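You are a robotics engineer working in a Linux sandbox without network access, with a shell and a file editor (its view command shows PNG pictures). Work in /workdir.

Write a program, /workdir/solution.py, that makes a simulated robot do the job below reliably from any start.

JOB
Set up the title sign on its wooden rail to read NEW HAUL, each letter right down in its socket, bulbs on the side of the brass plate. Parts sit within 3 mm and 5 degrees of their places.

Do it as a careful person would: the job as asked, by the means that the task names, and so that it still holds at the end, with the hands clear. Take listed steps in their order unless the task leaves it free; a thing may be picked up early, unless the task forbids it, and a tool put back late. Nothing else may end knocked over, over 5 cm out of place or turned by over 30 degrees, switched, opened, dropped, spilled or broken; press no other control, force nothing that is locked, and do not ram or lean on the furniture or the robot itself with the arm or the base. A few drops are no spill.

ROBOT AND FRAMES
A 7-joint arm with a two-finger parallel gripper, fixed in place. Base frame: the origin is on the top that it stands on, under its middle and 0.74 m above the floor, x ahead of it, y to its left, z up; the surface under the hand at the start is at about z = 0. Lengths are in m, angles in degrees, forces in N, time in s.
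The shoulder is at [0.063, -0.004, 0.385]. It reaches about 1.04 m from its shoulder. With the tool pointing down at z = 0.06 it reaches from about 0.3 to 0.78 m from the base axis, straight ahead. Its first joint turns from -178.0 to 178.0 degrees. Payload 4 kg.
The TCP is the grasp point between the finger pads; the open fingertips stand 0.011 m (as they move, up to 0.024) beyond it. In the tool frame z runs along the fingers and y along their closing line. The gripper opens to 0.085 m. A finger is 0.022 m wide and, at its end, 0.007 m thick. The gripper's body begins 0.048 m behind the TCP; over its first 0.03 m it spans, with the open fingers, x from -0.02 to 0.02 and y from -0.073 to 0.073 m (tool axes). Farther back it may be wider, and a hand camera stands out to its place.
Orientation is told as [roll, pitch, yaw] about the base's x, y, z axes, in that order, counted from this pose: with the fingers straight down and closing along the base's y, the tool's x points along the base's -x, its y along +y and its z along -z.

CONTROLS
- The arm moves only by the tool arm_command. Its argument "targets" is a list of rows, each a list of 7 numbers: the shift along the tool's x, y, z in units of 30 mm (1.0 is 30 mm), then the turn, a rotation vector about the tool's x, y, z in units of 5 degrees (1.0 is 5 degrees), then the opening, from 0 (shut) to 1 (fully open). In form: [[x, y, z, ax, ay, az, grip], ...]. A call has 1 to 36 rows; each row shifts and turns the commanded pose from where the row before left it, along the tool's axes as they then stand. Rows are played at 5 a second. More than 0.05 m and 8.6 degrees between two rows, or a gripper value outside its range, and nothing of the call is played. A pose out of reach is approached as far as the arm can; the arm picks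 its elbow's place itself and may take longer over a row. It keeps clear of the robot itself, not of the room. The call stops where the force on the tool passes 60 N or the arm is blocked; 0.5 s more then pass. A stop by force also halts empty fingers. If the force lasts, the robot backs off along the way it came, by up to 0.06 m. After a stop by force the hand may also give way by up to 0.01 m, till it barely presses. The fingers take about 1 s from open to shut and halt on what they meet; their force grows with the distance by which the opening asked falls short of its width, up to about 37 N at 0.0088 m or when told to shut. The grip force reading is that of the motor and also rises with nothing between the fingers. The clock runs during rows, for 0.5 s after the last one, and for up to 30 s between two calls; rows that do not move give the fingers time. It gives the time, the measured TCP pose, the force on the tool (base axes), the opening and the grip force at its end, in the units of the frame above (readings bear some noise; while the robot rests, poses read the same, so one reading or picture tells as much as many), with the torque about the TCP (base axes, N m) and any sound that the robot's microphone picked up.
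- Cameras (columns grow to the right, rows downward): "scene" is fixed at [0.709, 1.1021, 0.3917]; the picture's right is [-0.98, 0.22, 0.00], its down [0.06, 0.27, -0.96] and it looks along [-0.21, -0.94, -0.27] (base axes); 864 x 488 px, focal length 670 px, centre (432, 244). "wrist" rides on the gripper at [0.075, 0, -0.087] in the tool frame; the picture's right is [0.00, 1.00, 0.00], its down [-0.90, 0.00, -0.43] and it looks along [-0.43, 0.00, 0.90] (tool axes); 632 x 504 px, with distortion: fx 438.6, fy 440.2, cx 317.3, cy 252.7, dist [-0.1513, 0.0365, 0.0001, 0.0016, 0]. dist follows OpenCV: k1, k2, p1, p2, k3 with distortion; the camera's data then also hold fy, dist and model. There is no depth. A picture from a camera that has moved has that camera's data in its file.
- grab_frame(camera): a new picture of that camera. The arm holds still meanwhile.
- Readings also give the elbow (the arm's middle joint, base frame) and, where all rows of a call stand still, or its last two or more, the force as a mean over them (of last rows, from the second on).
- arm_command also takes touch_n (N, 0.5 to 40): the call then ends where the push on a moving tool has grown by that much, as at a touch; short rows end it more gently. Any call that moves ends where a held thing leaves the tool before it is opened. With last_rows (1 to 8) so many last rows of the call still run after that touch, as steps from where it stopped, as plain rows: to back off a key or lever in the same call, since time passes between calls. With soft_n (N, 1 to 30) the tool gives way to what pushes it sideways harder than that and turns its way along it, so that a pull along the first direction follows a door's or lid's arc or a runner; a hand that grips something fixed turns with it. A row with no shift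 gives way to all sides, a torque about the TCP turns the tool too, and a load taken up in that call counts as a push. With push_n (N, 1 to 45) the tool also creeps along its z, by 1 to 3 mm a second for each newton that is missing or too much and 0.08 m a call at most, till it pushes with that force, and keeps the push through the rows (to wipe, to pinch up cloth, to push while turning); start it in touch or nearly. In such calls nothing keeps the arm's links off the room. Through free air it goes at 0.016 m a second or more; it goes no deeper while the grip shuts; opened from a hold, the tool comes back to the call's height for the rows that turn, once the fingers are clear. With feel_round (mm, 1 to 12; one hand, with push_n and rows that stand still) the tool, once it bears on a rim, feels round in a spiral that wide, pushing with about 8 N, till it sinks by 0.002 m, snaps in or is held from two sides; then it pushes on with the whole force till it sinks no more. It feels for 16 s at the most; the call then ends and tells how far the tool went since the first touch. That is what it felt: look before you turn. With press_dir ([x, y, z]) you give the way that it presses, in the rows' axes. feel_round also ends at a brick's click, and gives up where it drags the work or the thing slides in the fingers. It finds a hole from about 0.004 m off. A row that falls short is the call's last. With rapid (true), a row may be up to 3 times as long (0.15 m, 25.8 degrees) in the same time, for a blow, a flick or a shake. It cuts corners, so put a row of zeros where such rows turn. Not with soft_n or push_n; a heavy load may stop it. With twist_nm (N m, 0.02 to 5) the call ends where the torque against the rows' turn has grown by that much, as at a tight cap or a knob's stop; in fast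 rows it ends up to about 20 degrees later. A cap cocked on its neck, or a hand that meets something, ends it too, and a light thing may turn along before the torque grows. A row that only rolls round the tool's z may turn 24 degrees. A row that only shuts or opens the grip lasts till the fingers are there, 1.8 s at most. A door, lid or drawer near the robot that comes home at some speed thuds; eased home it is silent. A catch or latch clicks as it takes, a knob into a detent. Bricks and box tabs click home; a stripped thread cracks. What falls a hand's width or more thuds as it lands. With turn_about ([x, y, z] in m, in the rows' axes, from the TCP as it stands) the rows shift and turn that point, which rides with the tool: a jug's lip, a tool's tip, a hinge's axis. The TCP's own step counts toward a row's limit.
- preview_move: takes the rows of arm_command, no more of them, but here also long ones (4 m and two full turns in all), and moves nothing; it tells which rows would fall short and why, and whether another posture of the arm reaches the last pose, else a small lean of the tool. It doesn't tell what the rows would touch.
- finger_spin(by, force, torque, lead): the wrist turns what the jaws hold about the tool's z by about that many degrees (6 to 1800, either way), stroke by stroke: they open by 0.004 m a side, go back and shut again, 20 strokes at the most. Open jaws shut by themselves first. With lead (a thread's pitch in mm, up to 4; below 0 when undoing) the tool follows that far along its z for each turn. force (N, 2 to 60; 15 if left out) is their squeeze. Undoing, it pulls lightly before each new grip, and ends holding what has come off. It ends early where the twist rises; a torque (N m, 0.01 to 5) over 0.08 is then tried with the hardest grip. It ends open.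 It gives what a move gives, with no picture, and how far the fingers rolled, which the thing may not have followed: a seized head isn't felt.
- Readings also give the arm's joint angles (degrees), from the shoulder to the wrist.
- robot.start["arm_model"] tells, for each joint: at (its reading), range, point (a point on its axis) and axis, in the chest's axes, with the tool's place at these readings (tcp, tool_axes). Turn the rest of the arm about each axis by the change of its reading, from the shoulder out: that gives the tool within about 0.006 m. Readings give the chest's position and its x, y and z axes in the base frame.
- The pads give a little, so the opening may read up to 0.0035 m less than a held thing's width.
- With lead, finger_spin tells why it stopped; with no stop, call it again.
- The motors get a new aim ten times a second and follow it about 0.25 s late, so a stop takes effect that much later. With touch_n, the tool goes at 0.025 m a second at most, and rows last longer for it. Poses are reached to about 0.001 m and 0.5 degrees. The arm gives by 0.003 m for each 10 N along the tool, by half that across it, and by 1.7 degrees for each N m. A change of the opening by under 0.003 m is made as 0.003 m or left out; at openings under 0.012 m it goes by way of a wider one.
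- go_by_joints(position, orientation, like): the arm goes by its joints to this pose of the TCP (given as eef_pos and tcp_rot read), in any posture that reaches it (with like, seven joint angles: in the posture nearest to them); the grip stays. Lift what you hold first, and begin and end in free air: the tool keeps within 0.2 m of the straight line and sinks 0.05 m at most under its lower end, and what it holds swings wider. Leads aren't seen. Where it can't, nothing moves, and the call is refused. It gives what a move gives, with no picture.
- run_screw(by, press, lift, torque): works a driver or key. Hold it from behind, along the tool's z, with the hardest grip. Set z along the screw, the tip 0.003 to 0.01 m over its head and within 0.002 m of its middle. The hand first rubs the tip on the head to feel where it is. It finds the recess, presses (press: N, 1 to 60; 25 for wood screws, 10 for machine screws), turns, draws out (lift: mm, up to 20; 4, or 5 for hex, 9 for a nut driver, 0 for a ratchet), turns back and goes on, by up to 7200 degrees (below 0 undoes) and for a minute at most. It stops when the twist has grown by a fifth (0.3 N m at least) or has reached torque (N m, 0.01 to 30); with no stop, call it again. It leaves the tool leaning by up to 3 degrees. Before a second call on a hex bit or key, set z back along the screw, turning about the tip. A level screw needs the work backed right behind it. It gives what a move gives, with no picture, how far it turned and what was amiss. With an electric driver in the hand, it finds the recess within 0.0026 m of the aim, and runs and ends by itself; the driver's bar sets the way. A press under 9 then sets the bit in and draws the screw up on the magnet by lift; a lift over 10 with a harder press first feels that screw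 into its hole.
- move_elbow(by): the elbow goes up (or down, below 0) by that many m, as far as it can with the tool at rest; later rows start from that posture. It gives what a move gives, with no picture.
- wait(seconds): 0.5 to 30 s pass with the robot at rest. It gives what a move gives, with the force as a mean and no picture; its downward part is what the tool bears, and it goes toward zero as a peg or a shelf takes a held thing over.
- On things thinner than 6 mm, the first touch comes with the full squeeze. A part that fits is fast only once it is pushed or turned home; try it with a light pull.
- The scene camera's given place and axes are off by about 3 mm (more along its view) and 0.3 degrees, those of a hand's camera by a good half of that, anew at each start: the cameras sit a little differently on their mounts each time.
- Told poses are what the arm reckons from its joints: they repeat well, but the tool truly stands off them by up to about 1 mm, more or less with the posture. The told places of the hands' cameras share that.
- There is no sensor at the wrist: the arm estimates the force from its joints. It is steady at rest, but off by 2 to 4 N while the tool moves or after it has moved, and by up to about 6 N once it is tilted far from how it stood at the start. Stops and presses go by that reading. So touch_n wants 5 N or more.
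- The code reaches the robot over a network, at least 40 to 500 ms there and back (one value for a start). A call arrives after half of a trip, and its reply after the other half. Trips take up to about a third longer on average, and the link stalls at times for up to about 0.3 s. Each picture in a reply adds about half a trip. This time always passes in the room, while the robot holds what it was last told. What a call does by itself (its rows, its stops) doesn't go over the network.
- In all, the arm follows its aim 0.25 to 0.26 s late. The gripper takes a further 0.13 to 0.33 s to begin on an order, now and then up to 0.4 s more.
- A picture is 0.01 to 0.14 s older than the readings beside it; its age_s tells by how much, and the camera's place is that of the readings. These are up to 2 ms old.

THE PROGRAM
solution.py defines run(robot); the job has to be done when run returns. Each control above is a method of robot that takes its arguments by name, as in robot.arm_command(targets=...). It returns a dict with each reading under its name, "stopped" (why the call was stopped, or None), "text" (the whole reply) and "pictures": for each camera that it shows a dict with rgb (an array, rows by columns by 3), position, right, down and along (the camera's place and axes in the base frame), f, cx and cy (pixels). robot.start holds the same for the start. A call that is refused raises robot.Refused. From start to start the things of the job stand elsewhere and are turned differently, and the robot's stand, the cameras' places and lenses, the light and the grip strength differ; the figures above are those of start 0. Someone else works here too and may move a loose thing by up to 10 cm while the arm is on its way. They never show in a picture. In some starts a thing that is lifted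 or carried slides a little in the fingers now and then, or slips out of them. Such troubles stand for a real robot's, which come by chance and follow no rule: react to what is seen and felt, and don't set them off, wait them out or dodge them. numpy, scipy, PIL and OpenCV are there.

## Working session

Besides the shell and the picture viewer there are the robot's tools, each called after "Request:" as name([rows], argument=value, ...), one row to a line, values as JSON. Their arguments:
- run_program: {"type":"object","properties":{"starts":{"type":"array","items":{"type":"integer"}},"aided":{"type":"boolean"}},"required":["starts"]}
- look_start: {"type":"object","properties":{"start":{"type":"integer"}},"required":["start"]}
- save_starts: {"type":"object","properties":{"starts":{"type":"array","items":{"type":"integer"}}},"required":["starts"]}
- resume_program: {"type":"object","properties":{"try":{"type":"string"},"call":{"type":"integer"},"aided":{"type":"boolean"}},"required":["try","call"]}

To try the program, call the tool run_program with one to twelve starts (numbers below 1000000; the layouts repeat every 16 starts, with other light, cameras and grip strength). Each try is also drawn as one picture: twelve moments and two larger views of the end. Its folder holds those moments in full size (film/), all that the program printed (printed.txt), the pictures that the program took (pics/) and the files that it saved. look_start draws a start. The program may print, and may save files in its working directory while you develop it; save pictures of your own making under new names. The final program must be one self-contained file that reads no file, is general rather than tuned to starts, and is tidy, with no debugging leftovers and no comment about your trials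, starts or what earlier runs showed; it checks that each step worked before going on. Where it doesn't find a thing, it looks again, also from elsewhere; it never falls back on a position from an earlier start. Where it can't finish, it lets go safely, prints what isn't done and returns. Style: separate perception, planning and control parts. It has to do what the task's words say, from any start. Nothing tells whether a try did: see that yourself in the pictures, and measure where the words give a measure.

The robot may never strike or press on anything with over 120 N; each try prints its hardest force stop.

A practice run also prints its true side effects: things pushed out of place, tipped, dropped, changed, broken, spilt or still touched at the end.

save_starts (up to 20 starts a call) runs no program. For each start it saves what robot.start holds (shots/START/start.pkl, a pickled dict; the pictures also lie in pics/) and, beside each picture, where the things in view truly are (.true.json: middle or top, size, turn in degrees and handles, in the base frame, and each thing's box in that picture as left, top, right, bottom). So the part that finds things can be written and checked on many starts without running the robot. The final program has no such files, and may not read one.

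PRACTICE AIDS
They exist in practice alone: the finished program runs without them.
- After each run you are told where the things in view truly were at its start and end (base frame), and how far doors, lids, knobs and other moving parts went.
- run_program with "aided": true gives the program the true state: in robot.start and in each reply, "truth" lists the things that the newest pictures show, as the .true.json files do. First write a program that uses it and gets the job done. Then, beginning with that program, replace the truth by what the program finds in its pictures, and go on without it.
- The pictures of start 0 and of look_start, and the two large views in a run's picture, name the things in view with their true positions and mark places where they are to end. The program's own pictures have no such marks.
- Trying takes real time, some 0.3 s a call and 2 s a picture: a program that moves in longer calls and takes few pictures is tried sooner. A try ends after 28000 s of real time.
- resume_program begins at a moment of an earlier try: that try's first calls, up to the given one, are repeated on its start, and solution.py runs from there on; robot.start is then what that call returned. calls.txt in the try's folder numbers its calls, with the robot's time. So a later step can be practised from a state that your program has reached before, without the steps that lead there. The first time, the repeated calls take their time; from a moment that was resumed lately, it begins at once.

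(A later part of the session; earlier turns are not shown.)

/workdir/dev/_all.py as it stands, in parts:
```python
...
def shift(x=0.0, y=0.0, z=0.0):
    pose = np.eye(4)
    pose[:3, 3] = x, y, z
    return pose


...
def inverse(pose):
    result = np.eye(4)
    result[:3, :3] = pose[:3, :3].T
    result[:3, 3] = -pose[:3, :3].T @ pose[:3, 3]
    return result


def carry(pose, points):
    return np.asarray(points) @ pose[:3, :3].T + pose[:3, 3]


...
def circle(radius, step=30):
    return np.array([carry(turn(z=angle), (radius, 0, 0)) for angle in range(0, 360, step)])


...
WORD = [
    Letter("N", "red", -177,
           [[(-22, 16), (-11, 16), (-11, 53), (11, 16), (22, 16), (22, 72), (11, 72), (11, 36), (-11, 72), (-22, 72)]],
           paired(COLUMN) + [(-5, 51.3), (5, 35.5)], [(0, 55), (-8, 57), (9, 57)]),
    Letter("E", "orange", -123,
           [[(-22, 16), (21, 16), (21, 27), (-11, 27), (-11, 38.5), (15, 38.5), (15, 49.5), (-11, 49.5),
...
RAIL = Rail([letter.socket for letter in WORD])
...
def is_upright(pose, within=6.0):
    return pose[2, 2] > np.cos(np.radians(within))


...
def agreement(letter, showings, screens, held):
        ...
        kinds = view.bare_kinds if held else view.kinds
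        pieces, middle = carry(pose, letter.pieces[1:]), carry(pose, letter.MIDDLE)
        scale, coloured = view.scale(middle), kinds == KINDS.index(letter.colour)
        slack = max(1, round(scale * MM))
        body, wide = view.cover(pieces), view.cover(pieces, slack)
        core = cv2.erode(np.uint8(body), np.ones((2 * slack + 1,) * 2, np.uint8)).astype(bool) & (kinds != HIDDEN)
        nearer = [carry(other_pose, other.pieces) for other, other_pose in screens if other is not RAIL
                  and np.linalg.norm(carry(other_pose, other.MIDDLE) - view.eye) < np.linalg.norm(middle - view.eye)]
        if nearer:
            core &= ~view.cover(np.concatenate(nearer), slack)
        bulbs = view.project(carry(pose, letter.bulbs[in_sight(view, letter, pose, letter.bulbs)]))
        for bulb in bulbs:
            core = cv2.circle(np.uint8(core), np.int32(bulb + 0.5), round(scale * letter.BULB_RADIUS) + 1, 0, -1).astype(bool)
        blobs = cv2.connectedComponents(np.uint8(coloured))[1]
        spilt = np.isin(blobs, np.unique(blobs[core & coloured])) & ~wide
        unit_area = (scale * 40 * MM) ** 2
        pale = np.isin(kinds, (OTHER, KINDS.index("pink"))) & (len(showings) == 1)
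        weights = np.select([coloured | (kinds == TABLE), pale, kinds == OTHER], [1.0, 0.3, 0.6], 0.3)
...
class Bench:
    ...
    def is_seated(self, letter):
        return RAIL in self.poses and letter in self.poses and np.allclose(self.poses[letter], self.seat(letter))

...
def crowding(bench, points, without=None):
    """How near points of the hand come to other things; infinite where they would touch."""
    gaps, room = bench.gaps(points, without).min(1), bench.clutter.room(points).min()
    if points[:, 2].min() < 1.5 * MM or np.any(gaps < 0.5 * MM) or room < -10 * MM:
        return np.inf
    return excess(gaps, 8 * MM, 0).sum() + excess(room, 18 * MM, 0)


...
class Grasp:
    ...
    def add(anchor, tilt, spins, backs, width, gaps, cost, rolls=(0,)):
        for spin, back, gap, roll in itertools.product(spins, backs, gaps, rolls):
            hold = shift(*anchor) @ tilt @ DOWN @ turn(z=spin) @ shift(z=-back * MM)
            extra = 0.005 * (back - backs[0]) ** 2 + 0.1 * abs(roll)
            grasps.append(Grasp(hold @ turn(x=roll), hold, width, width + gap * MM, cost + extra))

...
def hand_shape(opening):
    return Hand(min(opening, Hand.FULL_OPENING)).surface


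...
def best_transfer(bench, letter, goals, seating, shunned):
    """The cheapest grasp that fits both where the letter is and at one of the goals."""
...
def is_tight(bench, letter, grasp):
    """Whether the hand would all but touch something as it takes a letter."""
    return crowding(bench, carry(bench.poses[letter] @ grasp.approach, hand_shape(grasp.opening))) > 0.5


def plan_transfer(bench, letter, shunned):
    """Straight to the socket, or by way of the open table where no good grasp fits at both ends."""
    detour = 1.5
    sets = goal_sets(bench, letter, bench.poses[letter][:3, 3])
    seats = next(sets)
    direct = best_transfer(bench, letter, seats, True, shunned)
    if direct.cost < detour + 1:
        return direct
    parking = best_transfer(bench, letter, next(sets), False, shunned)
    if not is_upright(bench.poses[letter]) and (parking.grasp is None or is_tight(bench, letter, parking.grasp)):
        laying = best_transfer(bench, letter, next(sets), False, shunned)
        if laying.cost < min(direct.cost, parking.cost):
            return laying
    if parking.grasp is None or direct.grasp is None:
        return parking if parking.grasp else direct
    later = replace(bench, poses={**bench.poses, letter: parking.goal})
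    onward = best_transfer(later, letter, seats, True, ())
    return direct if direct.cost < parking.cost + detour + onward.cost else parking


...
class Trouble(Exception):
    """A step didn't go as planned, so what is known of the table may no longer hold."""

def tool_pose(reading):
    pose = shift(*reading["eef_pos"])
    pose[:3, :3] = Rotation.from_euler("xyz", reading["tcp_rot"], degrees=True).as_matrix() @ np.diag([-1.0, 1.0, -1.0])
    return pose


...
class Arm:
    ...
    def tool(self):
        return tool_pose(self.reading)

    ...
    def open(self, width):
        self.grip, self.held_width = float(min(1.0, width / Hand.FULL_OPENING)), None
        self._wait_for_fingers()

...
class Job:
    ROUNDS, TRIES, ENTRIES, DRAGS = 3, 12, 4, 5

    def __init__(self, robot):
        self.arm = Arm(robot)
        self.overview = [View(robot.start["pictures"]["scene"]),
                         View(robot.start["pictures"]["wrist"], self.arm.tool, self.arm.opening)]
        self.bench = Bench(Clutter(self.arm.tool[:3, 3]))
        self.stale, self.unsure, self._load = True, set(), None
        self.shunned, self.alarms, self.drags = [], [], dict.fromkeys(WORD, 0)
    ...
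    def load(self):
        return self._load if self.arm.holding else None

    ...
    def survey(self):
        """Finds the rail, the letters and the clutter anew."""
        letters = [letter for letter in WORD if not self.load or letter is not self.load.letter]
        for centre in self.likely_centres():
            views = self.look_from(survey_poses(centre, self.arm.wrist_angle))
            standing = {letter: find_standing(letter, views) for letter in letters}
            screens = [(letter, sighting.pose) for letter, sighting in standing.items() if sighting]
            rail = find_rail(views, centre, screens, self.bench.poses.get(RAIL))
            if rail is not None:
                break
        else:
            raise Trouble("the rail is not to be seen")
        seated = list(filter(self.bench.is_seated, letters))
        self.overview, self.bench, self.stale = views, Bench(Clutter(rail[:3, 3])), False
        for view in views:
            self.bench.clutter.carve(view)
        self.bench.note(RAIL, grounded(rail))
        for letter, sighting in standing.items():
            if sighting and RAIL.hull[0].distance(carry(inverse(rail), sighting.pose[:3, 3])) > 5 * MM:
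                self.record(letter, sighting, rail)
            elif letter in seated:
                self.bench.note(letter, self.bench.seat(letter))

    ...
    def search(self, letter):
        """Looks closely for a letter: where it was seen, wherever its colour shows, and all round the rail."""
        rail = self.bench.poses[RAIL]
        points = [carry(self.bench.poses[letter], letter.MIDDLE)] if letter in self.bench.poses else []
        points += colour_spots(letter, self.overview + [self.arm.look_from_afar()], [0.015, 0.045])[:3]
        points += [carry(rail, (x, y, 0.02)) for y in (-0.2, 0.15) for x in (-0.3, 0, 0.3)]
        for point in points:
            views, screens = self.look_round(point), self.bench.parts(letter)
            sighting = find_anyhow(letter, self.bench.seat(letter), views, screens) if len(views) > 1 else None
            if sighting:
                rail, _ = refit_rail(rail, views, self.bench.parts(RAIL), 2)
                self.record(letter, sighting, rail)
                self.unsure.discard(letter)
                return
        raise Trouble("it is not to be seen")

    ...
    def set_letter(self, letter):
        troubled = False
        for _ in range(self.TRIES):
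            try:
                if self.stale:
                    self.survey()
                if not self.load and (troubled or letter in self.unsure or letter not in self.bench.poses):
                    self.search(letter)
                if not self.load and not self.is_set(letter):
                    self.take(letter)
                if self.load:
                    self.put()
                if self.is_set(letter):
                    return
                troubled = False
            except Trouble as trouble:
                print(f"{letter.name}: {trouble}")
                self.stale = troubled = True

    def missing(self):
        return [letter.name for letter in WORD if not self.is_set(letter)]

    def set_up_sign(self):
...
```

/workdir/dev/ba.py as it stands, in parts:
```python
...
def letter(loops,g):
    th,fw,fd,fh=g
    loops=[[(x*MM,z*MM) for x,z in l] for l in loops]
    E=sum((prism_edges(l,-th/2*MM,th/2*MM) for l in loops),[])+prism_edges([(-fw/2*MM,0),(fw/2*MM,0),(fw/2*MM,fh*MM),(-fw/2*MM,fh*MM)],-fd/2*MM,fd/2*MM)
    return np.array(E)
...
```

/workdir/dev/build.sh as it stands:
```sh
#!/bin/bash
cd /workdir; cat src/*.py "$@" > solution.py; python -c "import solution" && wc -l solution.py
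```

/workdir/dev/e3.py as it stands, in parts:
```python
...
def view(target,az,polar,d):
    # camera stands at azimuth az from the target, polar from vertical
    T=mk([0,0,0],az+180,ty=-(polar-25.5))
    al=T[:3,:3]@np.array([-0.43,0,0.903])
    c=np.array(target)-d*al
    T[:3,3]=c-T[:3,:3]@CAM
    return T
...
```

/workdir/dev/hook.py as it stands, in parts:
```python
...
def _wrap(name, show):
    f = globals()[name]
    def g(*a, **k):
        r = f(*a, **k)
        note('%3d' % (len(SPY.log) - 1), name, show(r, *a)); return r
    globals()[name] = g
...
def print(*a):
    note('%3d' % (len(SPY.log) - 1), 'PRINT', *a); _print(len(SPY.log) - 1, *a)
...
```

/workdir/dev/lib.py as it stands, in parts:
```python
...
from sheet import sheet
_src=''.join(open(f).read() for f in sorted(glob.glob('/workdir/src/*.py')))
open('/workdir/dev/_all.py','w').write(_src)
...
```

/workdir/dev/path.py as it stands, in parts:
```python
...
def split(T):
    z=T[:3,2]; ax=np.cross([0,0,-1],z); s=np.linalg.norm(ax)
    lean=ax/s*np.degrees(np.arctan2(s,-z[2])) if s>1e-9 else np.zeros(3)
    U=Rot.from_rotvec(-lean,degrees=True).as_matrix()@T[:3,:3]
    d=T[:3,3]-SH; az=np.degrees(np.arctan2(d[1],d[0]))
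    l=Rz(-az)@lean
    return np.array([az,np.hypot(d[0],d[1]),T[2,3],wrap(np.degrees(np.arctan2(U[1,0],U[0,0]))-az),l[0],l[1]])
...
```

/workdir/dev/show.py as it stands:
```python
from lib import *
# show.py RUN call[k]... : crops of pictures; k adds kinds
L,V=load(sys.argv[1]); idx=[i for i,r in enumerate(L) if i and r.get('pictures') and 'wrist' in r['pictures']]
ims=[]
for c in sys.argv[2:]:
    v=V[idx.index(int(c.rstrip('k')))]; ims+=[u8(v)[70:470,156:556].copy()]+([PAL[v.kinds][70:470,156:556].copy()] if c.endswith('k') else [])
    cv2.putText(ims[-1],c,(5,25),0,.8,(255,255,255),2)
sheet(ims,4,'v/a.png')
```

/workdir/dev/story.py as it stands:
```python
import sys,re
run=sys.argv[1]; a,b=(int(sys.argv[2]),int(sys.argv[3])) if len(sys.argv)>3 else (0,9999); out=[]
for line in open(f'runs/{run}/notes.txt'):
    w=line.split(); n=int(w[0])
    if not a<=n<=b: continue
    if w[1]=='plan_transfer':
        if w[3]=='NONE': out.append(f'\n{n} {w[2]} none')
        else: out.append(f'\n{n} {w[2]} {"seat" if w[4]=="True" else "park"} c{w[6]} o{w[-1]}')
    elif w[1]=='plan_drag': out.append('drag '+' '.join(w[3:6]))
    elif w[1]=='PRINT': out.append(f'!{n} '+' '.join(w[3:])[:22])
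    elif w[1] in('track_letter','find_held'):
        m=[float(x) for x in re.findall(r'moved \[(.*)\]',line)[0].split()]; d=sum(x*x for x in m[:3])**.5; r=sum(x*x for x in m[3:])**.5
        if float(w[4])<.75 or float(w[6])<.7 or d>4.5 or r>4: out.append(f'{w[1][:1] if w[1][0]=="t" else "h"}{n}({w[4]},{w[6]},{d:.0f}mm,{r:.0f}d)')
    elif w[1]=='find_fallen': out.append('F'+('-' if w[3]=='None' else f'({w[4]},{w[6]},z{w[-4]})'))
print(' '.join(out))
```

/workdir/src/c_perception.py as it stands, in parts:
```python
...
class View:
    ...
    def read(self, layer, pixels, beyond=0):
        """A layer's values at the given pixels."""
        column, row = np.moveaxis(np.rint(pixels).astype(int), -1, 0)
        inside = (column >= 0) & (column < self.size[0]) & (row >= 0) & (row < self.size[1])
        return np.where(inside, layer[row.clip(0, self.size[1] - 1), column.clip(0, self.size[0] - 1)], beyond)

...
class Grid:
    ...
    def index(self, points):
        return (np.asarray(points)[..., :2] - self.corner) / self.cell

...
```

```bash
cd /workdir && cat dev/moves.py; grep -E "^(11[5-9]|12[0-9]|13[0-9]|144) " runs/015_start23/notes.txt | grep -E " E |PRINT" | cut -c1-150; echo; grep -E "^(95[0-9]|96[0-9]|98[0-3]) " runs/015_start21/notes.txt | grep -E " L |PRINT" | cut -c1-150; echo;  grep -E "^(2[89][0-9]|3[01][0-9]) " runs/015_start18/notes.txt | grep -E " W |PRINT" | cut -c1-150; python dev/show.py 015_start21 963k
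```

```text
from lib import *
for run in sys.argv[1:]:
    L=pickle.load(open(f'runs/{run}/log.pkl','rb')); last={}; touched=set(); print(run)
    for i,r in enumerate(L):
        tr={t['name']:t for t in r.get('truth') or []}
        if 'eef_pos' in r and r.get('tag','').endswith('shut'):
            T=tool_of(r); c={n:t for n,t in {**last,**tr}.items() if 'sign letter' in n}
            touched.add(min(c,key=lambda n:np.linalg.norm(np.array(c[n]['centre'])-T[:3,3])))
        for n,t in tr.items():
            if n in last and n not in touched and 'centre' in t:
                d=np.array(t['centre'])-last[n]['centre']
                if np.linalg.norm(d)>0.003: print('  ',i,r.get('tag'),r.get('clock'),n,d*1e3,t.get('yaw',0)-last[n].get('yaw',0))
            last[n]=t
115 find_at_socket E None
115 find_standing E None
115 find_fallen E ov 0.91 sup 0.91 shown 3.1 bulbs 27 lead 37 at [438.6 476.5 14.4 -54.3 94.2 -88.6]
115 plan_transfer E seat False cost 1.0 hold [0.0 13.8 -22.0 42.1 42.1 -82.7] roll 0 open 68
119 track_letter E ov 0.95 sup 0.99 shown 1.3 bulbs 9 lead 0 at [436.8 477.4 12.9 -54.3 94.0 -88.6] moved [0.1 1.6 -1.9 0.1 -0.2 -0.0]
122 track_letter E ov 0.03 sup 0.29 shown 1.2 bulbs -7 lead 0 at [426.6 470.7 13.8 -58.1 92.8 -86.4] moved [10.9 -0.5 -5.4 -1.3 -3.0 -1.2]
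122 PRINT E: it is not where it was
133 find_standing E None
144 find_at_socket E None
144 find_standing E None
144 find_fallen E ov 0.93 sup 0.90 shown 3.2 bulbs 27 lead 38 at [383.5 448.9 14.8 -57.0 91.4 -85.9]
144 plan_transfer E seat False cost 0.9 hold [0.0 10.6 -22.6 35.2 -35.2 84.9] roll 0 open 68

956 find_at_socket L None
956 find_standing L None
956 find_fallen L ov 0.96 sup 0.89 shown 2.4 bulbs 0 lead 45 at [357.8 255.7 8.9 68.9 -75.6 -71.5]
956 plan_transfer L seat False cost 0.9 hold [0.0 -16.2 -6.7 -82.3 -82.3 -59.8] roll 0 open 68
960 track_letter L ov 0.79 sup 0.81 shown 0.7 bulbs 0 lead 0 at [359.3 255.5 10.5 69.5 -76.0 -71.3] moved [0.1 1.5 -1.6 0.7 -0.0 -0.2]
963 track_letter L ov 0.73 sup 0.70 shown 0.7 bulbs 0 lead 0 at [359.0 255.7 10.8 69.3 -76.0 -71.4] moved [-0.2 0.3 0.3 -0.2 -0.0 0.1]
963 PRINT L: it is not where it was
983 find_at_socket L None
983 find_standing L None
983 find_fallen L ov 0.95 sup 0.89 shown 2.4 bulbs 0 lead 44 at [358.0 255.8 9.1 68.8 -75.5 -71.6]
983 plan_transfer L seat False cost 2.0 hold [0.0 -16.9 -3.4 -88.7 88.7 54.3] roll 0 open 68

280 find_standing W None
290 find_at_socket W None
290 find_standing W ov 0.84 sup 0.57 shown 0.7 bulbs 0 lead 3 at [308.6 -178.0 0.0 0.0 0.0 -21.8]
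290 find_fallen W ov 0.97 sup 0.87 shown 3.7 bulbs 0 lead 21 at [702.7 90.1 10.8 74.0 -67.9 -63.9]
290 plan_transfer W seat False cost 2.1 hold [0.0 -11.0 -36.0 -90.0 -0.0 -0.0] roll 0 open 83
295 track_letter W ov 0.99 sup 0.98 shown 1.3 bulbs 0 lead 0 at [701.5 89.4 10.8 74.2 -67.8 -64.1] moved [0.6 0.1 1.3 0.1 -0.0 -0.3]
298 track_letter W ov 0.11 sup 0.26 shown 1.3 bulbs 0 lead 0 at [691.9 86.8 10.8 74.5 -64.2 -62.0] moved [1.8 0.5 9.8 -1.5 3.6 0.1]
298 PRINT W: it is not where it was
308 find_standing W None
319 find_at_socket W None
319 find_standing W None
319 find_fallen W ov 0.96 sup 0.87 shown 3.6 bulbs 0 lead 21 at [665.0 55.6 11.2 73.1 -69.4 -65.3]
319 plan_transfer W seat False cost 1.3 hold [0.0 -19.0 -12.0 -69.3 69.3 69.3] roll 0 open 61
```

View /workdir/v/a.png

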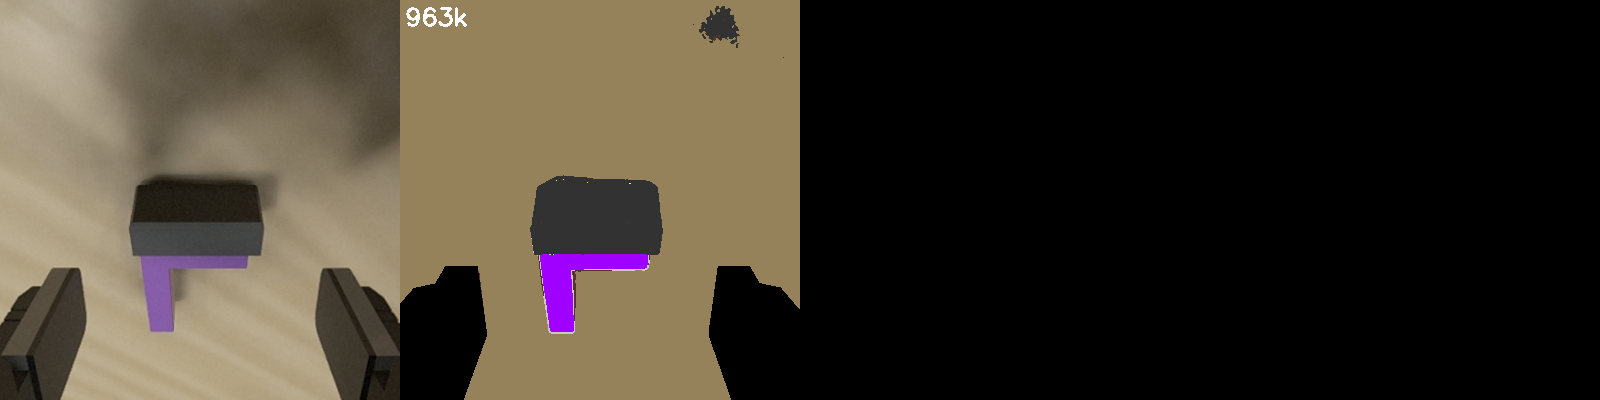

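```bash
cd /workdir && cat > dev/ed.py <<'EOF'
def sub(path, old, new, count=1):
    s=open(path).read(); assert s.count(old)>=1, (path, old)
    if count==1: assert s.count(old)==1, (path, old, s.count(old))
    open(path,'w').write(s.replace(old,new))
a,b,c,d,e,f,g=['/workdir/src/'+n+'.py' for n in 'a_geometry b_models c_perception d_parts e_planning f_control g_job'.split()]
EOF
cd dev && python - <<'EOF'
from ed import *
sub(d,'''        if nearer:
            core &=''','''        if carry(inverse(pose), view.eye)[2] < letter.FOOT_HEIGHT:
            nearer.append(carry(pose, letter.pieces[:1]))
        if nearer:
            core &=''')
sub(e,'''    """Whether the hand would all but touch something as it takes a letter."""
    return crowding(bench, carry(bench.poses[letter] @ grasp.approach, hand_shape(grasp.opening))) > 0.5
''','''    """Whether the hand would all but touch something else as it takes a letter."""
    return crowding(bench, carry(bench.poses[letter] @ grasp.approach, hand_shape(grasp.opening)), letter) > 0.5
''')
sub(e,'''    if not is_upright(bench.poses[letter]) and (parking.grasp is None or is_tight(bench, letter, parking.grasp)):
        laying = best_transfer(bench, letter, next(sets), False, shunned)
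        if laying.cost < min(direct.cost, parking.cost):
''','''    if not is_upright(bench.poses[letter]) and parking.cost > detour:
        laying = best_transfer(bench, letter, next(sets), False, shunned)
        if laying.cost + 0.8 < min(direct.cost, parking.cost):
''')
EOF
cd .. && cat >> dev/hook.py <<'EOF'
_wrap('best_transfer', lambda t, b, l, goals, *a: l.name + ' goals %d cost %.2f' % (len(goals), t.cost))
_wrap('plan_put', lambda r, b, l, *a: l.name + (' None' if r is None else ' seat' if r[1] else ' stand' if is_upright(r[0]) else ' lay'))
EOF
sed -i "s/    elif w\[1\]=='plan_drag'/    elif w[1]=='plan_put' and w[3]!='seat': out.append('>'+w[3])\n    elif w[1]=='plan_drag'/" dev/story.py
(timeout 550 python dev/t19.py 1 > v/t1.txt &  timeout 550 python dev/t19.py 2 > v/t2.txt ; wait); cat v/t1.txt v/t2.txt; nproc
```

```text
0 E 3 at [47. 82.] r0.69  lay(w24,1.4) stand!(w18,1.0) seat(w18,1.7) 3s
9 N 3 at [-145.   72.] r0.78  drag20 lay(w18,1.0) stand(w18,0.5) seat!(w18,2.5) 5s
9 U 4 at [ -3. 125.] r0.69  lay(w18,0.6) stand!(w18,1.5) seat(w18,0.8) 3s
13 U 1 at [127.  97.] r0.53  drag120 drag40 lay(w48,1.9) stand(w48,0.9) seat(w18,0.4) 8s
{'stand seat': 8, 'lay stand seat': 42, 'drag lay stand seat': 11, 'lay stand! seat': 2, 'drag drag stand seat': 2, 'drag stand seat': 5, 'drag lay stand seat!': 1, 'drag drag lay stand seat': 1}
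0 U 1 at [-89.  84.] r0.81  drag100 lay!(w48,2.0) stand(w48,0.9) seat(w18,0.3) 5s
8 W 4 at [-196.   66.] r0.77  drag20 lay!(w24,2.0) stand(w18,0.8) seat(w18,0.3) 5s
8 N 2 at [  26. -115.] r0.50  NONE 6s
9 H 2 at [-189.  -74.] r0.77  lay!(w48,3.5) stand(w48,1.1) seat(w18,0.0) 5s
9 E 2 at [152. -75.] r0.45  drag40 stand!(w48,2.9) seat(w18,0.2) 6s
13 H 2 at [-67.  77.] r0.67  drag20 drag20 lay!(w48,1.9) stand(w48,0.9) seat(w18,0.4) 10s
15 A 2 at [ 190. -108.] r0.36  drag40 stand!(w48,1.9) seat(w18,0.8) 7s
{'drag lay! stand seat': 2, 'lay stand seat': 28, 'stand seat': 13, 'drag lay stand seat': 19, 'drag stand seat': 5, 'NONE': 1, 'lay! stand seat': 1, 'drag stand! seat': 2, 'drag drag lay! stand seat': 1}
2
```

```bash
cd /workdir/dev && python - <<'EOF'
from ed import *
sub(f,'''def tool_pose(reading):''','''class NotSeen(Trouble):
    """A search from all sides has found nothing."""


def tool_pose(reading):''')
sub(g,'raise Trouble("the rail is not to be seen")','raise NotSeen("the rail is not to be seen")')
sub(g,'raise Trouble("it is not to be seen")','raise NotSeen("it is not to be seen")')
sub(g,'''        troubled = False
        for _ in range(self.TRIES):''','''        troubled, vain_searches = False, 0
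        for _ in range(self.TRIES):''')
sub(g,'''                self.stale = troubled = True
''','''                self.stale = troubled = True
                vain_searches += isinstance(trouble, NotSeen)
                if vain_searches == self.SEARCHES:
                    return
''')
sub(g,"ROUNDS, TRIES, ENTRIES, DRAGS = 3, 12, 4, 5","ROUNDS, TRIES, SEARCHES, ENTRIES, DRAGS = 4, 12, 2, 4, 5")
EOF
cd .. && cat > dev/fake.py <<'EOF'

# ---- development hook: pretends that the rail was elsewhere ----
_insert = Job.insert
FAKED = set()
def insert(self):
    letter = self.load.letter
    if letter.name in 'EHU' and letter not in FAKED:
        FAKED.add(letter)
        rng = np.random.default_rng(int(abs(self.arm.tool[0, 3]) * 1e6) + WORD.index(letter))
        move = circle(rng.uniform(0.01, 0.07), 15)[rng.integers(24)]
        if letter.name == 'H': move = self.bench.poses[RAIL][:3, 0] * rng.choice([-0.054, 0.054, 0.025])
        for part in [m for m in WORD if self.bench.is_seated(m)] + [RAIL]:
            self.bench.poses[part] = shift(*move) @ self.bench.poses[part]
        print('FAKE', letter.name, np.round(carry(inverse(self.bench.poses[RAIL]), self.bench.poses[RAIL][:3, 3] + move) * 1e3))
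    _insert(self)
Job.insert = insert
EOF
dev/build.sh dev/hook.py dev/fake.py
```

```text
1878 solution.py
```

Request:
run_program(starts=[26,27,28], aided=true)

```text
start 26: the program ran to its end; ended at 3359 s after 1406 calls; force stops 2, the hardest at 60 N; side effects: sign u on the floor; picture: runs/016_start26/film.png
truly, at the start (base frame, m): sign rail middle [0.532, 0.151, 0.015], turned -137.0 degrees; red sign letter middle [0.344, 0.098, 0.036], turned -173.0 degrees; orange sign letter middle [0.563, 0.308, 0.036], turned 24.0 degrees; yellow sign letter middle [0.685, 0.122, 0.036], turned -1.0 degrees; green sign letter middle [0.51, -0.026, 0.036], turned -167.0 degrees; teal sign letter middle [0.739, 0.215, 0.036], turned -40.0 degrees; blue sign letter middle [0.426, 0.358, 0.036], turned 9.0 degrees; purple sign letter middle [0.437, 0.242, 0.036], turned 164.0 degrees; pink sign letter middle [0.414, 0.159, 0.036], turned -120.0 degrees
truly, at the end (base frame, m): sign rail middle [0.531, 0.151, 0.015], turned -137.0 degrees; red sign letter middle [0.661, 0.273, 0.054], turned -137.0 degrees; orange sign letter middle [0.621, 0.235, 0.054], turned -137.0 degrees; yellow sign letter middle [0.582, 0.199, 0.054], turned -137.0 degrees; green sign letter middle [0.521, 0.141, 0.054], turned -137.0 degrees; teal sign letter middle [0.481, 0.104, 0.054], turned -137.0 degrees; purple sign letter middle [0.402, 0.03, 0.054], turned -137.0 degrees; pink sign letter middle [0.414, 0.159, 0.036], turned -120.0 degrees; shock mount middle [0.311, 0.0, 0.022], turned -135.0 degrees; grey sign letter middle [0.587, 0.049, 0.036], turned -130.0 degrees; microphone stem middle [0.23, -0.039, 0.023], turned -135.0 degrees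; microphone body middle [0.343, -0.124, 0.046], turned -135.0 degrees; microphone capsule middle [0.159, -0.081, 0.009], turned -135.0 degrees
truly, parts that move: light switch rocker turns from -7 (shut) to 7 (open) degrees: 7 at the start, 6.9 to 7 on the way, 6.9 at the end
28 N: it slipped out of the fingers
149 FAKE E [-1. 22.  0.]
151 E: it slipped out of the fingers
308 FAKE H [-54.   0.   0.]
312 H: the arm fell short of a pose
313 H: the arm fell short of a pose
315 H: it slipped out of the fingers
439 H: it slipped out of the fingers
617 FAKE U [-58.  32.   0.]
626 U: the rail is no longer where it was
635 U: it slipped out of the fingers
701 U: it is not to be seen
770 U: it is not to be seen
832 U: stopped in row 17: the arm was blocked (hand on something outside); the commanded pose is now the measured one
916 U: it is not to be seen
939 U: stopped in row 32: the force on the tool passed its limit at 60 N (the readings are from after the stop); the commanded pose is now the measured one
940 U: stopped in row 7: the force on the tool passed its limit at 60 N (the readings are from after the stop); the commanded pose is now the measured one
1025 U: it is not to be seen
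1118 U: it is not to be seen
1147 U: stopped in row 28: the arm was blocked; the commanded pose is now the measured one
1217 U: it is not to be seen
1315 U: it is not to be seen
1386 U: it is not to be seen
1406 Not done: U
calls 1407 clock 3359.2 cpu 645

start 27: the program ran to its end; ended at 765 s after 385 calls; force stops 0; side effects: none; picture: runs/016_start27/film.png
truly, at the start (base frame, m): sign rail middle [0.587, 0.191, 0.015], turned -135.0 degrees; red sign letter middle [0.348, 0.243, 0.036], turned 1.0 degrees; orange sign letter middle [0.532, 0.321, 0.036], turned -147.0 degrees; yellow sign letter middle [0.706, 0.142, 0.036], turned -31.0 degrees; green sign letter middle [0.493, -0.052, 0.036], turned 78.0 degrees; teal sign letter middle [0.761, 0.207, 0.036], turned -89.0 degrees; blue sign letter middle [0.542, 0.458, 0.036], turned -82.0 degrees; purple sign letter middle [0.483, 0.273, 0.036], turned -26.0 degrees; pink sign letter middle [0.449, 0.194, 0.036], turned -120.0 degrees; shock mount middle [0.346, 0.035, 0.022], turned -135.0 degrees; grey sign letter middle [0.622, 0.085, 0.036], turned -130.0 degrees; microphone stem middle [0.265, -0.004, 0.023], turned -135.0 degrees
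truly, at the end (base frame, m): sign rail middle [0.586, 0.191, 0.015], turned -135.0 degrees; red sign letter middle [0.712, 0.316, 0.054], turned -135.0 degrees; orange sign letter middle [0.673, 0.277, 0.054], turned -135.0 degrees; yellow sign letter middle [0.635, 0.239, 0.054], turned -135.0 degrees; green sign letter middle [0.576, 0.18, 0.054], turned -135.0 degrees; teal sign letter middle [0.538, 0.141, 0.054], turned -135.0 degrees; blue sign letter middle [0.5, 0.104, 0.054], turned -135.0 degrees; purple sign letter middle [0.461, 0.065, 0.054], turned -135.0 degrees; pink sign letter middle [0.449, 0.194, 0.036], turned -120.0 degrees; shock mount middle [0.346, 0.035, 0.022], turned -135.0 degrees; grey sign letter middle [0.622, 0.085, 0.036], turned -130.0 degrees; microphone stem middle [0.265, -0.004, 0.023], turned -135.0 degrees; microphone body middle [0.378, -0.088, 0.046], turned -135.0 degrees; microphone capsule middle [0.194, -0.046, 0.009], turned -135.0 degrees; sign leaflet middle [0.777, -0.015, 0.133], turned -135.0 degrees
truly, parts that move: light switch rocker turns from -7 (shut) to 7 (open) degrees: 7 at the start, 7 to 7 on the way, 7 at the end
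56 FAKE E [-33.   9.   0.]
64 E: stopped in row 9: the arm was blocked; the commanded pose is now the measured one
148 FAKE H [-54.  -0.   0.]
153 H: the arm fell short of a pose
154 H: the arm fell short of a pose
259 FAKE U [ 15. -26.   0.]
267 U: the rail is no longer where it was
385 The sign reads NEW HAUL.
calls 386 clock 764.5 cpu 112

start 28: the program ran to its end; ended at 4307 s after 1885 calls; force stops 0; side effects: none; picture: runs/016_start28/film.png
truly, at the start (base frame, m): sign rail middle [0.551, 0.16, 0.015], turned -134.0 degrees; red sign letter middle [0.292, 0.099, 0.036], turned 16.0 degrees; orange sign letter middle [0.41, 0.316, 0.036], turned -90.0 degrees; yellow sign letter middle [0.678, 0.147, 0.036], turned -173.0 degrees; green sign letter middle [0.508, -0.013, 0.036], turned 16.0 degrees; teal sign letter middle [0.771, 0.256, 0.036], turned 100.0 degrees; blue sign letter middle [0.629, 0.47, 0.036], turned 11.0 degrees; purple sign letter middle [0.469, 0.25, 0.036], turned -13.0 degrees; pink sign letter middle [0.414, 0.159, 0.036], turned -120.0 degrees
truly, at the end (base frame, m): sign rail middle [0.548, 0.155, 0.015], turned -134.0 degrees; red sign letter middle [0.672, 0.281, 0.054], turned -135.0 degrees; orange sign letter middle [0.634, 0.243, 0.054], turned -135.0 degrees; yellow sign letter middle [0.596, 0.205, 0.054], turned -134.0 degrees; green sign letter middle [0.537, 0.144, 0.054], turned -134.0 degrees; teal sign letter middle [0.5, 0.106, 0.054], turned -134.0 degrees; blue sign letter middle [0.462, 0.067, 0.054], turned -134.0 degrees; purple sign letter middle [0.424, 0.029, 0.054], turned -134.0 degrees; pink sign letter middle [0.407, 0.142, 0.036], turned -131.0 degrees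; shock mount middle [0.311, 0.0, 0.022], turned -135.0 degrees; grey sign letter middle [0.587, 0.049, 0.036], turned -130.0 degrees; microphone stem middle [0.23, -0.039, 0.023], turned -135.0 degrees; microphone body middle [0.343, -0.124, 0.046], turned -135.0 degrees; sign leaflet middle [0.712, -0.038, 0.133], turned -137.0 degrees; microphone capsule middle [0.159, -0.081, 0.009], turned -135.0 degrees
66 FAKE E [-55. -30.   0.]
71 E: the rail is no longer where it was
147 FAKE H [-54.  -0.   0.]
170 H: it is not where it was
263 H: it slipped out of the fingers
523 FAKE U [ 14. -15.   0.]
529 U: the rail is no longer where it was
537 U: it slipped out of the fingers
594 U: something nearby has moved
626 U: it slipped out of the fingers
760 L: it slipped out of the fingers
931 L: it slipped out of the fingers
1095 L: it slipped out of the fingers
1176 E: it caught on the socket's rim
1189 E: it caught on the socket's rim
1202 E: it caught on the socket's rim
1215 E: it caught on the socket's rim
1251 E: it caught on the socket's rim
1264 E: it caught on the socket's rim
1275 E: it caught on the socket's rim
1288 E: it caught on the socket's rim
1324 E: it caught on the socket's rim
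1335 E: it caught on the socket's rim
1346 E: it caught on the socket's rim
1359 E: it caught on the socket's rim
1431 W: it caught on the socket's rim
1760 L: it caught on the socket's rim
1777 L: it caught on the socket's rim
1885 The sign reads NEW HAUL.
calls 1886 clock 4306.6 cpu 769
```

View /workdir/runs/016_start26/film.png

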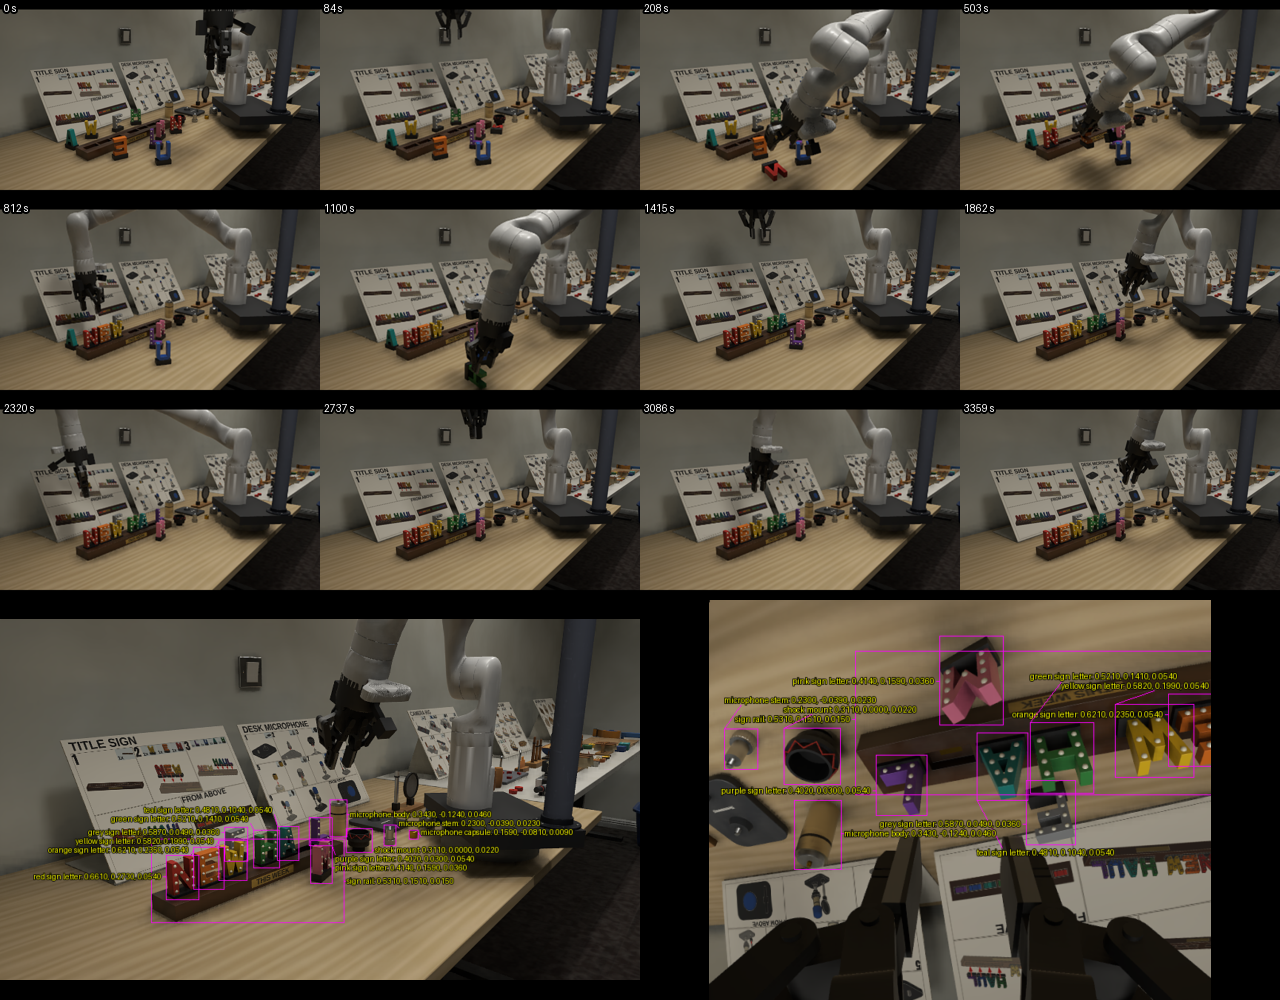

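```bash
cd /workdir && cat dev/calls.py; python dev/calls.py 016_start26 306 316; python dev/calls.py 016_start26 624 636;  python dev/calls.py 016_start26 828 834; python dev/calls.py 016_start26 936 942; python dev/calls.py 016_start26 1145 1148; python dev/calls.py 016_start27 60 66; python dev/calls.py 016_start27 150 156
```

```text
from lib import *
L=pickle.load(open(f'runs/{sys.argv[1]}/log.pkl','rb')); a,b=int(sys.argv[2]),int(sys.argv[3])
for i,r in enumerate(L):
    if a<=i<=b and i:
        if 'eef_pos' in r:
            if r['call']!='wait': print(i,r['tag'],len(r['args'].get('targets',[])),r['clock'],(np.array(r['eef_pos'])*1e3).round(1).tolist(),r['tcp_rot'],r['wrist_force'],r['gripper_width'],'j7',r['joint angles'][-1],(r['stopped'] or '')[:70])
        else: print(i,r['tag'],'PICTURE')
306 pick/rise 6 658.9 [516.4, -24.4, 96.5] [-0.1, 0.1, 12.7] [0.1, -0.1, 0.0] 0.0179 j7 -138.3 
308 pick PICTURE
309 insert/insert/go 14 665.0 [556.0, 184.8, 167.5] [-10.0, -5.2, 43.7] [0.8, -2.2, -0.5] 0.0179 j7 -145.6 
311 insert/insert/aim PICTURE
312 insert/insert/move 9 669.9 [563.7, 187.1, 130.1] [-10.4, -6.1, 43.7] [-6.5, -3.2, 51.1] 0.0179 j7 -144.0 
313 survey/go 2 671.4 [556.8, 185.0, 149.6] [-10.4, -4.9, 43.7] [3.2, -0.8, -0.3] 0.0179 j7 -146.3 
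314 survey/go 18 675.1 [655.5, 116.9, 354.5] [-2.9, 2.9, 67.7] [1.6, -0.9, 0.0] 0.0 j7 -117.6 stopped in row 14: the held thing left the tool; the commanded pose is
315 survey/go/open 3 677.0 [655.5, 116.9, 354.8] [-2.9, 2.9, 67.7] [1.5, -0.5, 0.3] 0.0299 j7 -117.6 
316 survey/go 4 678.6 [595.5, 125.8, 407.6] [-0.3, 3.3, 78.3] [2.6, -1.0, -1.6] 0.0299 j7 -109.5 
624 insert/insert/move 9 1361.5 [499.3, 76.0, 94.5] [10.1, -0.9, 42.7] [0.9, 0.0, 0.0] 0.0179 j7 -97.0 
626 insert/insert/aim PICTURE
627 survey/go 3 1365.4 [499.5, 77.4, 181.0] [10.1, -0.9, 42.7] [0.4, 1.3, -1.1] 0.0179 j7 -104.1 
628 survey/go 18 1369.8 [569.9, 108.0, 406.4] [0.3, 3.7, 77.5] [0.3, -0.4, -2.8] 0.0179 j7 -97.3 
630 survey PICTURE
631 survey/go 32 1379.5 [664.3, 252.7, 407.2] [-0.2, 3.7, -157.5] [-0.7, -0.4, 0.6] 0.0179 j7 3.9 
633 survey PICTURE
634 survey/go 32 1387.2 [475.2, 345.7, 407.9] [0.3, 1.9, -84.7] [2.3, 0.0, 1.0] 0.0 j7 57.8 stopped in row 22: the held thing left the tool; the commanded pose is
635 survey/go/open 3 1389.1 [475.3, 345.6, 407.9] [0.2, 1.9, -84.8] [2.3, 0.6, 1.0] 0.0299 j7 57.7 
636 survey/go 12 1392.4 [494.8, 285.5, 407.0] [0.2, 3.6, -32.1] [-0.6, 1.7, 0.2] 0.0299 j7 113.5 
828 search/go/move 1 1882.6 [194.7, -516.3, 352.2] [-0.4, 11.4, -15.8] [-0.7, 1.6, -0.5] 0.0299 j7 -109.7 
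830 search PICTURE
831 search/go 1 1885.6 [194.7, -515.9, 360.2] [-0.4, 11.4, -15.8] [0.4, 1.2, -1.4] 0.0299 j7 -109.7 
832 search/go 27 1889.7 [481.9, -408.5, 362.4] [-3.2, 17.6, 13.2] [-0.1, 0.9, 0.0] 0.0299 j7 -119.0 stopped in row 17: the arm was blocked (hand on something outside); th
833 survey/go 19 1894.3 [485.9, 40.2, 398.8] [0.8, 5.0, 74.4] [1.8, 1.3, -1.1] 0.0299 j7 -110.8 
834 survey/go/move 1 1895.2 [491.1, 39.2, 402.4] [0.5, 4.1, 73.4] [0.7, 2.1, -0.2] 0.0299 j7 -110.7 
937 search PICTURE
938 search/go 2 2160.7 [-434.7, -254.9, 360.3] [0.2, -9.5, 27.1] [-1.8, -2.1, -0.7] 0.0299 j7 10.5 
939 search/go 32 2168.1 [305.1, -561.4, 363.8] [1.5, -0.1, 166.8] [0.9, 0.9, 0.7] 0.0299 j7 53.2 stopped in row 32: the force on the tool passed its limit at 60 N (the
940 survey/go 32 2170.1 [392.9, -489.1, 366.3] [1.1, -0.2, -175.7] [0.1, 1.6, 0.1] 0.0299 j7 58.6 stopped in row 7: the force on the tool passed its limit at 60 N (the 
941 survey/go 31 2177.1 [436.0, 222.3, 407.3] [-0.2, 3.7, -37.3] [0.1, -0.6, 0.7] 0.0299 j7 99.7 
1145 search PICTURE
1146 search/go 3 2701.6 [-438.0, -378.1, 359.5] [-0.3, 11.5, -86.3] [-0.1, -0.4, -1.4] 0.0299 j7 -111.0 
1147 search/go 32 2708.7 [295.0, -592.5, 361.0] [0.4, 2.6, -9.4] [-0.8, 1.1, -0.2] 0.0299 j7 -106.8 stopped in row 28: the arm was blocked; the commanded pose is now the 
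1148 survey/go 27 2714.9 [495.3, 38.8, 407.6] [-0.2, 3.4, 73.0] [2.5, -1.0, 0.6] 0.0299 j7 -97.3 
60 insert/insert/go 24 130.8 [694.4, 298.4, 180.0] [-10.0, -5.2, 46.0] [-0.7, -0.3, 0.1] 0.018 j7 -139.3 
61 insert/insert/go/move 1 131.6 [694.0, 298.0, 171.5] [-10.0, -5.1, 46.1] [0.7, 0.1, 1.3] 0.018 j7 -139.1 
63 insert/insert/aim PICTURE
64 insert/insert/move 9 136.5 [697.6, 306.6, 143.7] [-10.9, -7.3, 46.4] [-0.8, 0.2, 2.6] 0.018 j7 -137.9 stopped in row 9: the arm was blocked; the commanded pose is now the m
65 survey/go 2 137.8 [698.2, 306.4, 178.4] [-10.8, -7.3, 46.3] [-0.5, -0.3, -0.6] 0.018 j7 -138.9 
66 survey/go 0 140.1 [698.2, 306.0, 178.4] [-10.8, -7.2, 46.3] [0.2, 0.9, 0.1] 0.018 j7 -156.0 
150 insert/insert/go 12 314.4 [619.5, 213.8, 169.5] [10.0, -10.4, 43.1] [0.1, 0.1, 0.7] 0.018 j7 -121.5 
152 insert/insert/aim PICTURE
153 insert/insert/move 9 318.9 [629.6, 212.8, 127.3] [9.5, -10.8, 43.3] [-3.0, -5.3, 39.7] 0.018 j7 -119.3 
154 survey/go 18 323.4 [648.1, 162.3, 379.0] [0.9, 4.3, 79.1] [1.1, 0.5, -0.3] 0.018 j7 -107.2 
155 survey/go 3 324.6 [650.3, 161.1, 407.1] [0.3, 3.1, 79.4] [-0.3, -0.1, -0.2] 0.018 j7 -107.4 
```

```bash
cd /workdir && python dev/story.py 016_start28 140 1500; awk '$1>=1140 && $1<=1192' runs/016_start28/notes.txt | cut -c1-150 | grep -v best_tr; python dev/show.py 016_start28 1170 1176 1182 1185
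```

```text
!147 H [-54. -0. 0.] h155(0.90,0.40,17mm,31d) >stand h161(0.74,0.25,4mm,19d) 
165 H seat c0.0 o40 t170(0.00,0.26,8mm,1d) !170 it is not where it was F(0.98,0.83,z23.3) 
189 H park c0.4 o40 >lay h209(0.85,0.84,4mm,4d) F(0.98,0.89,z21.9) 
225 H park c0.6 o40 >stand 
246 H seat c0.0 o40 !263 it slipped out of the  F(0.99,0.92,z9.6) 
282 H park c0.9 o68 >lay h301(0.92,0.67,0mm,0d) F(0.98,0.89,z9.6) 
316 H park c0.9 o68 >lay F(0.98,0.87,z9.4) 
350 H park c0.9 o68 >lay F(0.98,0.90,z9.6) 
383 H park c0.9 o68 >lay F(0.98,0.91,z9.9) 
417 H park c1.0 o68 >lay F(0.98,0.90,z9.6) 
451 H park c1.2 o68 >lay 
475 A seat c1.3 o40 
509 U seat c0.5 o40 h523(0.65,0.78,3mm,1d) !523 U [ 14. -15. 0.] !529 the rail is no longer  h532(0.95,0.85,4mm,5d) !537 it slipped out of the  F(0.95,0.82,z47.2) 
556 U park c0.5 o40 >lay h574(0.87,0.69,1mm,1d) F(0.98,0.89,z21.1) 
589 U park c0.5 o40 !594 something nearby has m F(0.98,0.87,z21.8) 
613 U park c0.5 o40 !626 it slipped out of the  F(0.98,0.87,z22.2) 
646 U park c0.8 o40 >lay F(0.98,0.87,z22.3) 
680 U park c0.5 o40 >stand 
703 U seat c0.2 o40 F(0.97,0.85,z11.6) 
744 L park c0.9 o68 >lay !760 it slipped out of the  F(0.98,0.92,z11.9) 
779 L park c0.9 o68 >lay F(0.97,0.89,z11.1) 
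812 L park c0.9 o68 >lay F(0.97,0.91,z11.1) 
846 L park c0.9 o68 >lay F(0.97,0.91,z10.7) 
880 L park c0.9 o68 >lay F(0.97,0.92,z10.9) 
914 L park c0.9 o68 >lay !931 it slipped out of the  F(0.97,0.89,z10.9) 
951 L park c1.0 o68 >lay F(0.99,0.93,z11.8) 
987 L park c0.9 o68 >lay F(0.99,0.94,z10.8) 
1021 L park c1.0 o68 h1034(0.97,0.94,2mm,10d) >lay F(0.99,0.97,z11.1) 
1055 L park c1.0 o68 >stand 
1077 L seat c0.5 o40 !1095 it slipped out of the  F(0.97,0.88,z11.7) 
1114 L park c0.9 o68 >lay 
1147 E seat c0.0 o40 t1152(0.96,0.71,3mm,5d) !1176 it caught on the socke !1189 it caught on the socke !1202 it caught on the socke !1215 it caught on the socke >stand 
1226 E seat c0.0 o40 !1251 it caught on the socke !1264 it caught on the socke !1275 it caught on the socke !1288 it caught on the socke >stand 
1299 E seat c0.0 o40 !1324 it caught on the socke !1335 it caught on the socke !1346 it caught on the socke !1359 it caught on the socke >stand F(0.91,0.88,z39.9) 
1381 W park c0.9 o40 >stand 
1404 W seat c0.3 o40 !1431 it caught on the socke F(0.98,0.92,z9.7) 
1459 H park c0.9 o68 >lay F(0.98,0.91,z9.8) 
1495 H park c1.0 o68
1147 refit_rail sup 0.86 moved [-0.0 0.9 -2.1 0.1 0.0 0.1]
1147 find_at_socket N ov 0.92 sup 0.87 shown 2.4 bulbs 19 lead 24 at [675.8 285.4 15.2 0.3 -0.3 -133.8]
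1147 is_down yes [-0.6 1.6 -0.7 0.2 0.1 0.3]
1147 find_at_socket E ov 0.92 sup 0.74 shown 2.8 bulbs 13 lead 18 at [638.9 247.2 20.1 -4.8 -2.2 -129.2]
1147 is_down NO [-1.5 1.6 4.1 -0.0 -4.3 4.8]
1147 find_at_socket W None
1147 find_at_socket A ov 0.97 sup 0.94 shown 2.4 bulbs 24 lead 26 at [504.0 107.1 14.4 -0.2 -0.6 -133.9]
1147 is_down yes [1.0 2.2 -1.4 0.3 -0.4 0.2]
1147 find_at_socket U ov 0.96 sup 0.96 shown 2.4 bulbs 18 lead 20 at [465.5 68.8 14.8 -0.1 -0.3 -135.5]
1147 is_down yes [1.3 1.3 -1.0 0.0 -0.2 -1.4]
1147 plan_transfer E seat True cost 0.0 hold [0.0 0.0 -57.0 0.0 0.0 0.0] roll 0 open 40
1152 track_letter E ov 0.96 sup 0.71 shown 0.7 bulbs 0 lead 0 at [639.5 250.5 19.5 -5.8 -1.5 -134.5] moved [-2.9 -1.7 -0.4 -1.0 -0.4 -5.3]
1155 track_letter E ov 0.95 sup 0.87 shown 0.8 bulbs 0 lead 0 at [637.7 247.5 19.9 -8.5 -3.4 -134.1] moved [3.4 0.9 0.1 0.5 -2.5 0.2]
1161 find_held E ov 0.95 sup 0.73 moved [1.2 0.1 -0.8 -0.1 -1.0 0.0]
1161 plan_put E seat
1167 find_held E ov 0.86 sup 0.89 moved [0.0 -0.0 0.3 -0.0 -0.4 -0.0]
1167 refit_rail sup 0.86 moved [-0.6 0.2 -1.9 -0.0 -0.0 -0.2]
1172 find_held E ov 0.90 sup 0.87 moved [-0.2 -0.1 -0.3 0.0 0.6 -0.0]
1172 refit_rail sup 1.00 moved [-1.2 0.3 -2.3 -0.0 -0.1 0.1]
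1176 is_down NO [1.1 1.9 25.9 9.9 4.2 0.1]
1176 PRINT E: it caught on the socket's rim
1177 plan_put E seat
1182 find_held E ov 0.89 sup 0.92 moved [0.1 0.1 0.2 0.0 -0.1 -0.0]
1182 refit_rail sup 0.81 moved [0.3 0.7 -1.7 -0.0 -0.0 -0.2]
1187 find_held E ov 0.86 sup 0.91 moved [-0.3 -0.0 -0.1 0.0 0.1 -0.0]
1187 refit_rail sup 0.98 moved [-0.4 -0.1 -2.0 -0.0 -0.0 0.0]
1189 is_down NO [-0.7 2.1 25.9 10.0 4.5 0.4]
1189 PRINT E: it caught on the socket's rim
1190 plan_put E seatTraceback (most recent call last):
  File "/workdir/dev/show.py", line 6, in <module>
    v=V[idx.index(int(c.rstrip('k')))]; ims+=[u8(v)[70:470,156:556].copy()]+([PAL[v.kinds][70:470,156:556].copy()] if c.endswith('k') else [])
        ~~~~~~~~~^^^^^^^^^^^^^^^^^^^^
ValueError: 1170 is not in list
```

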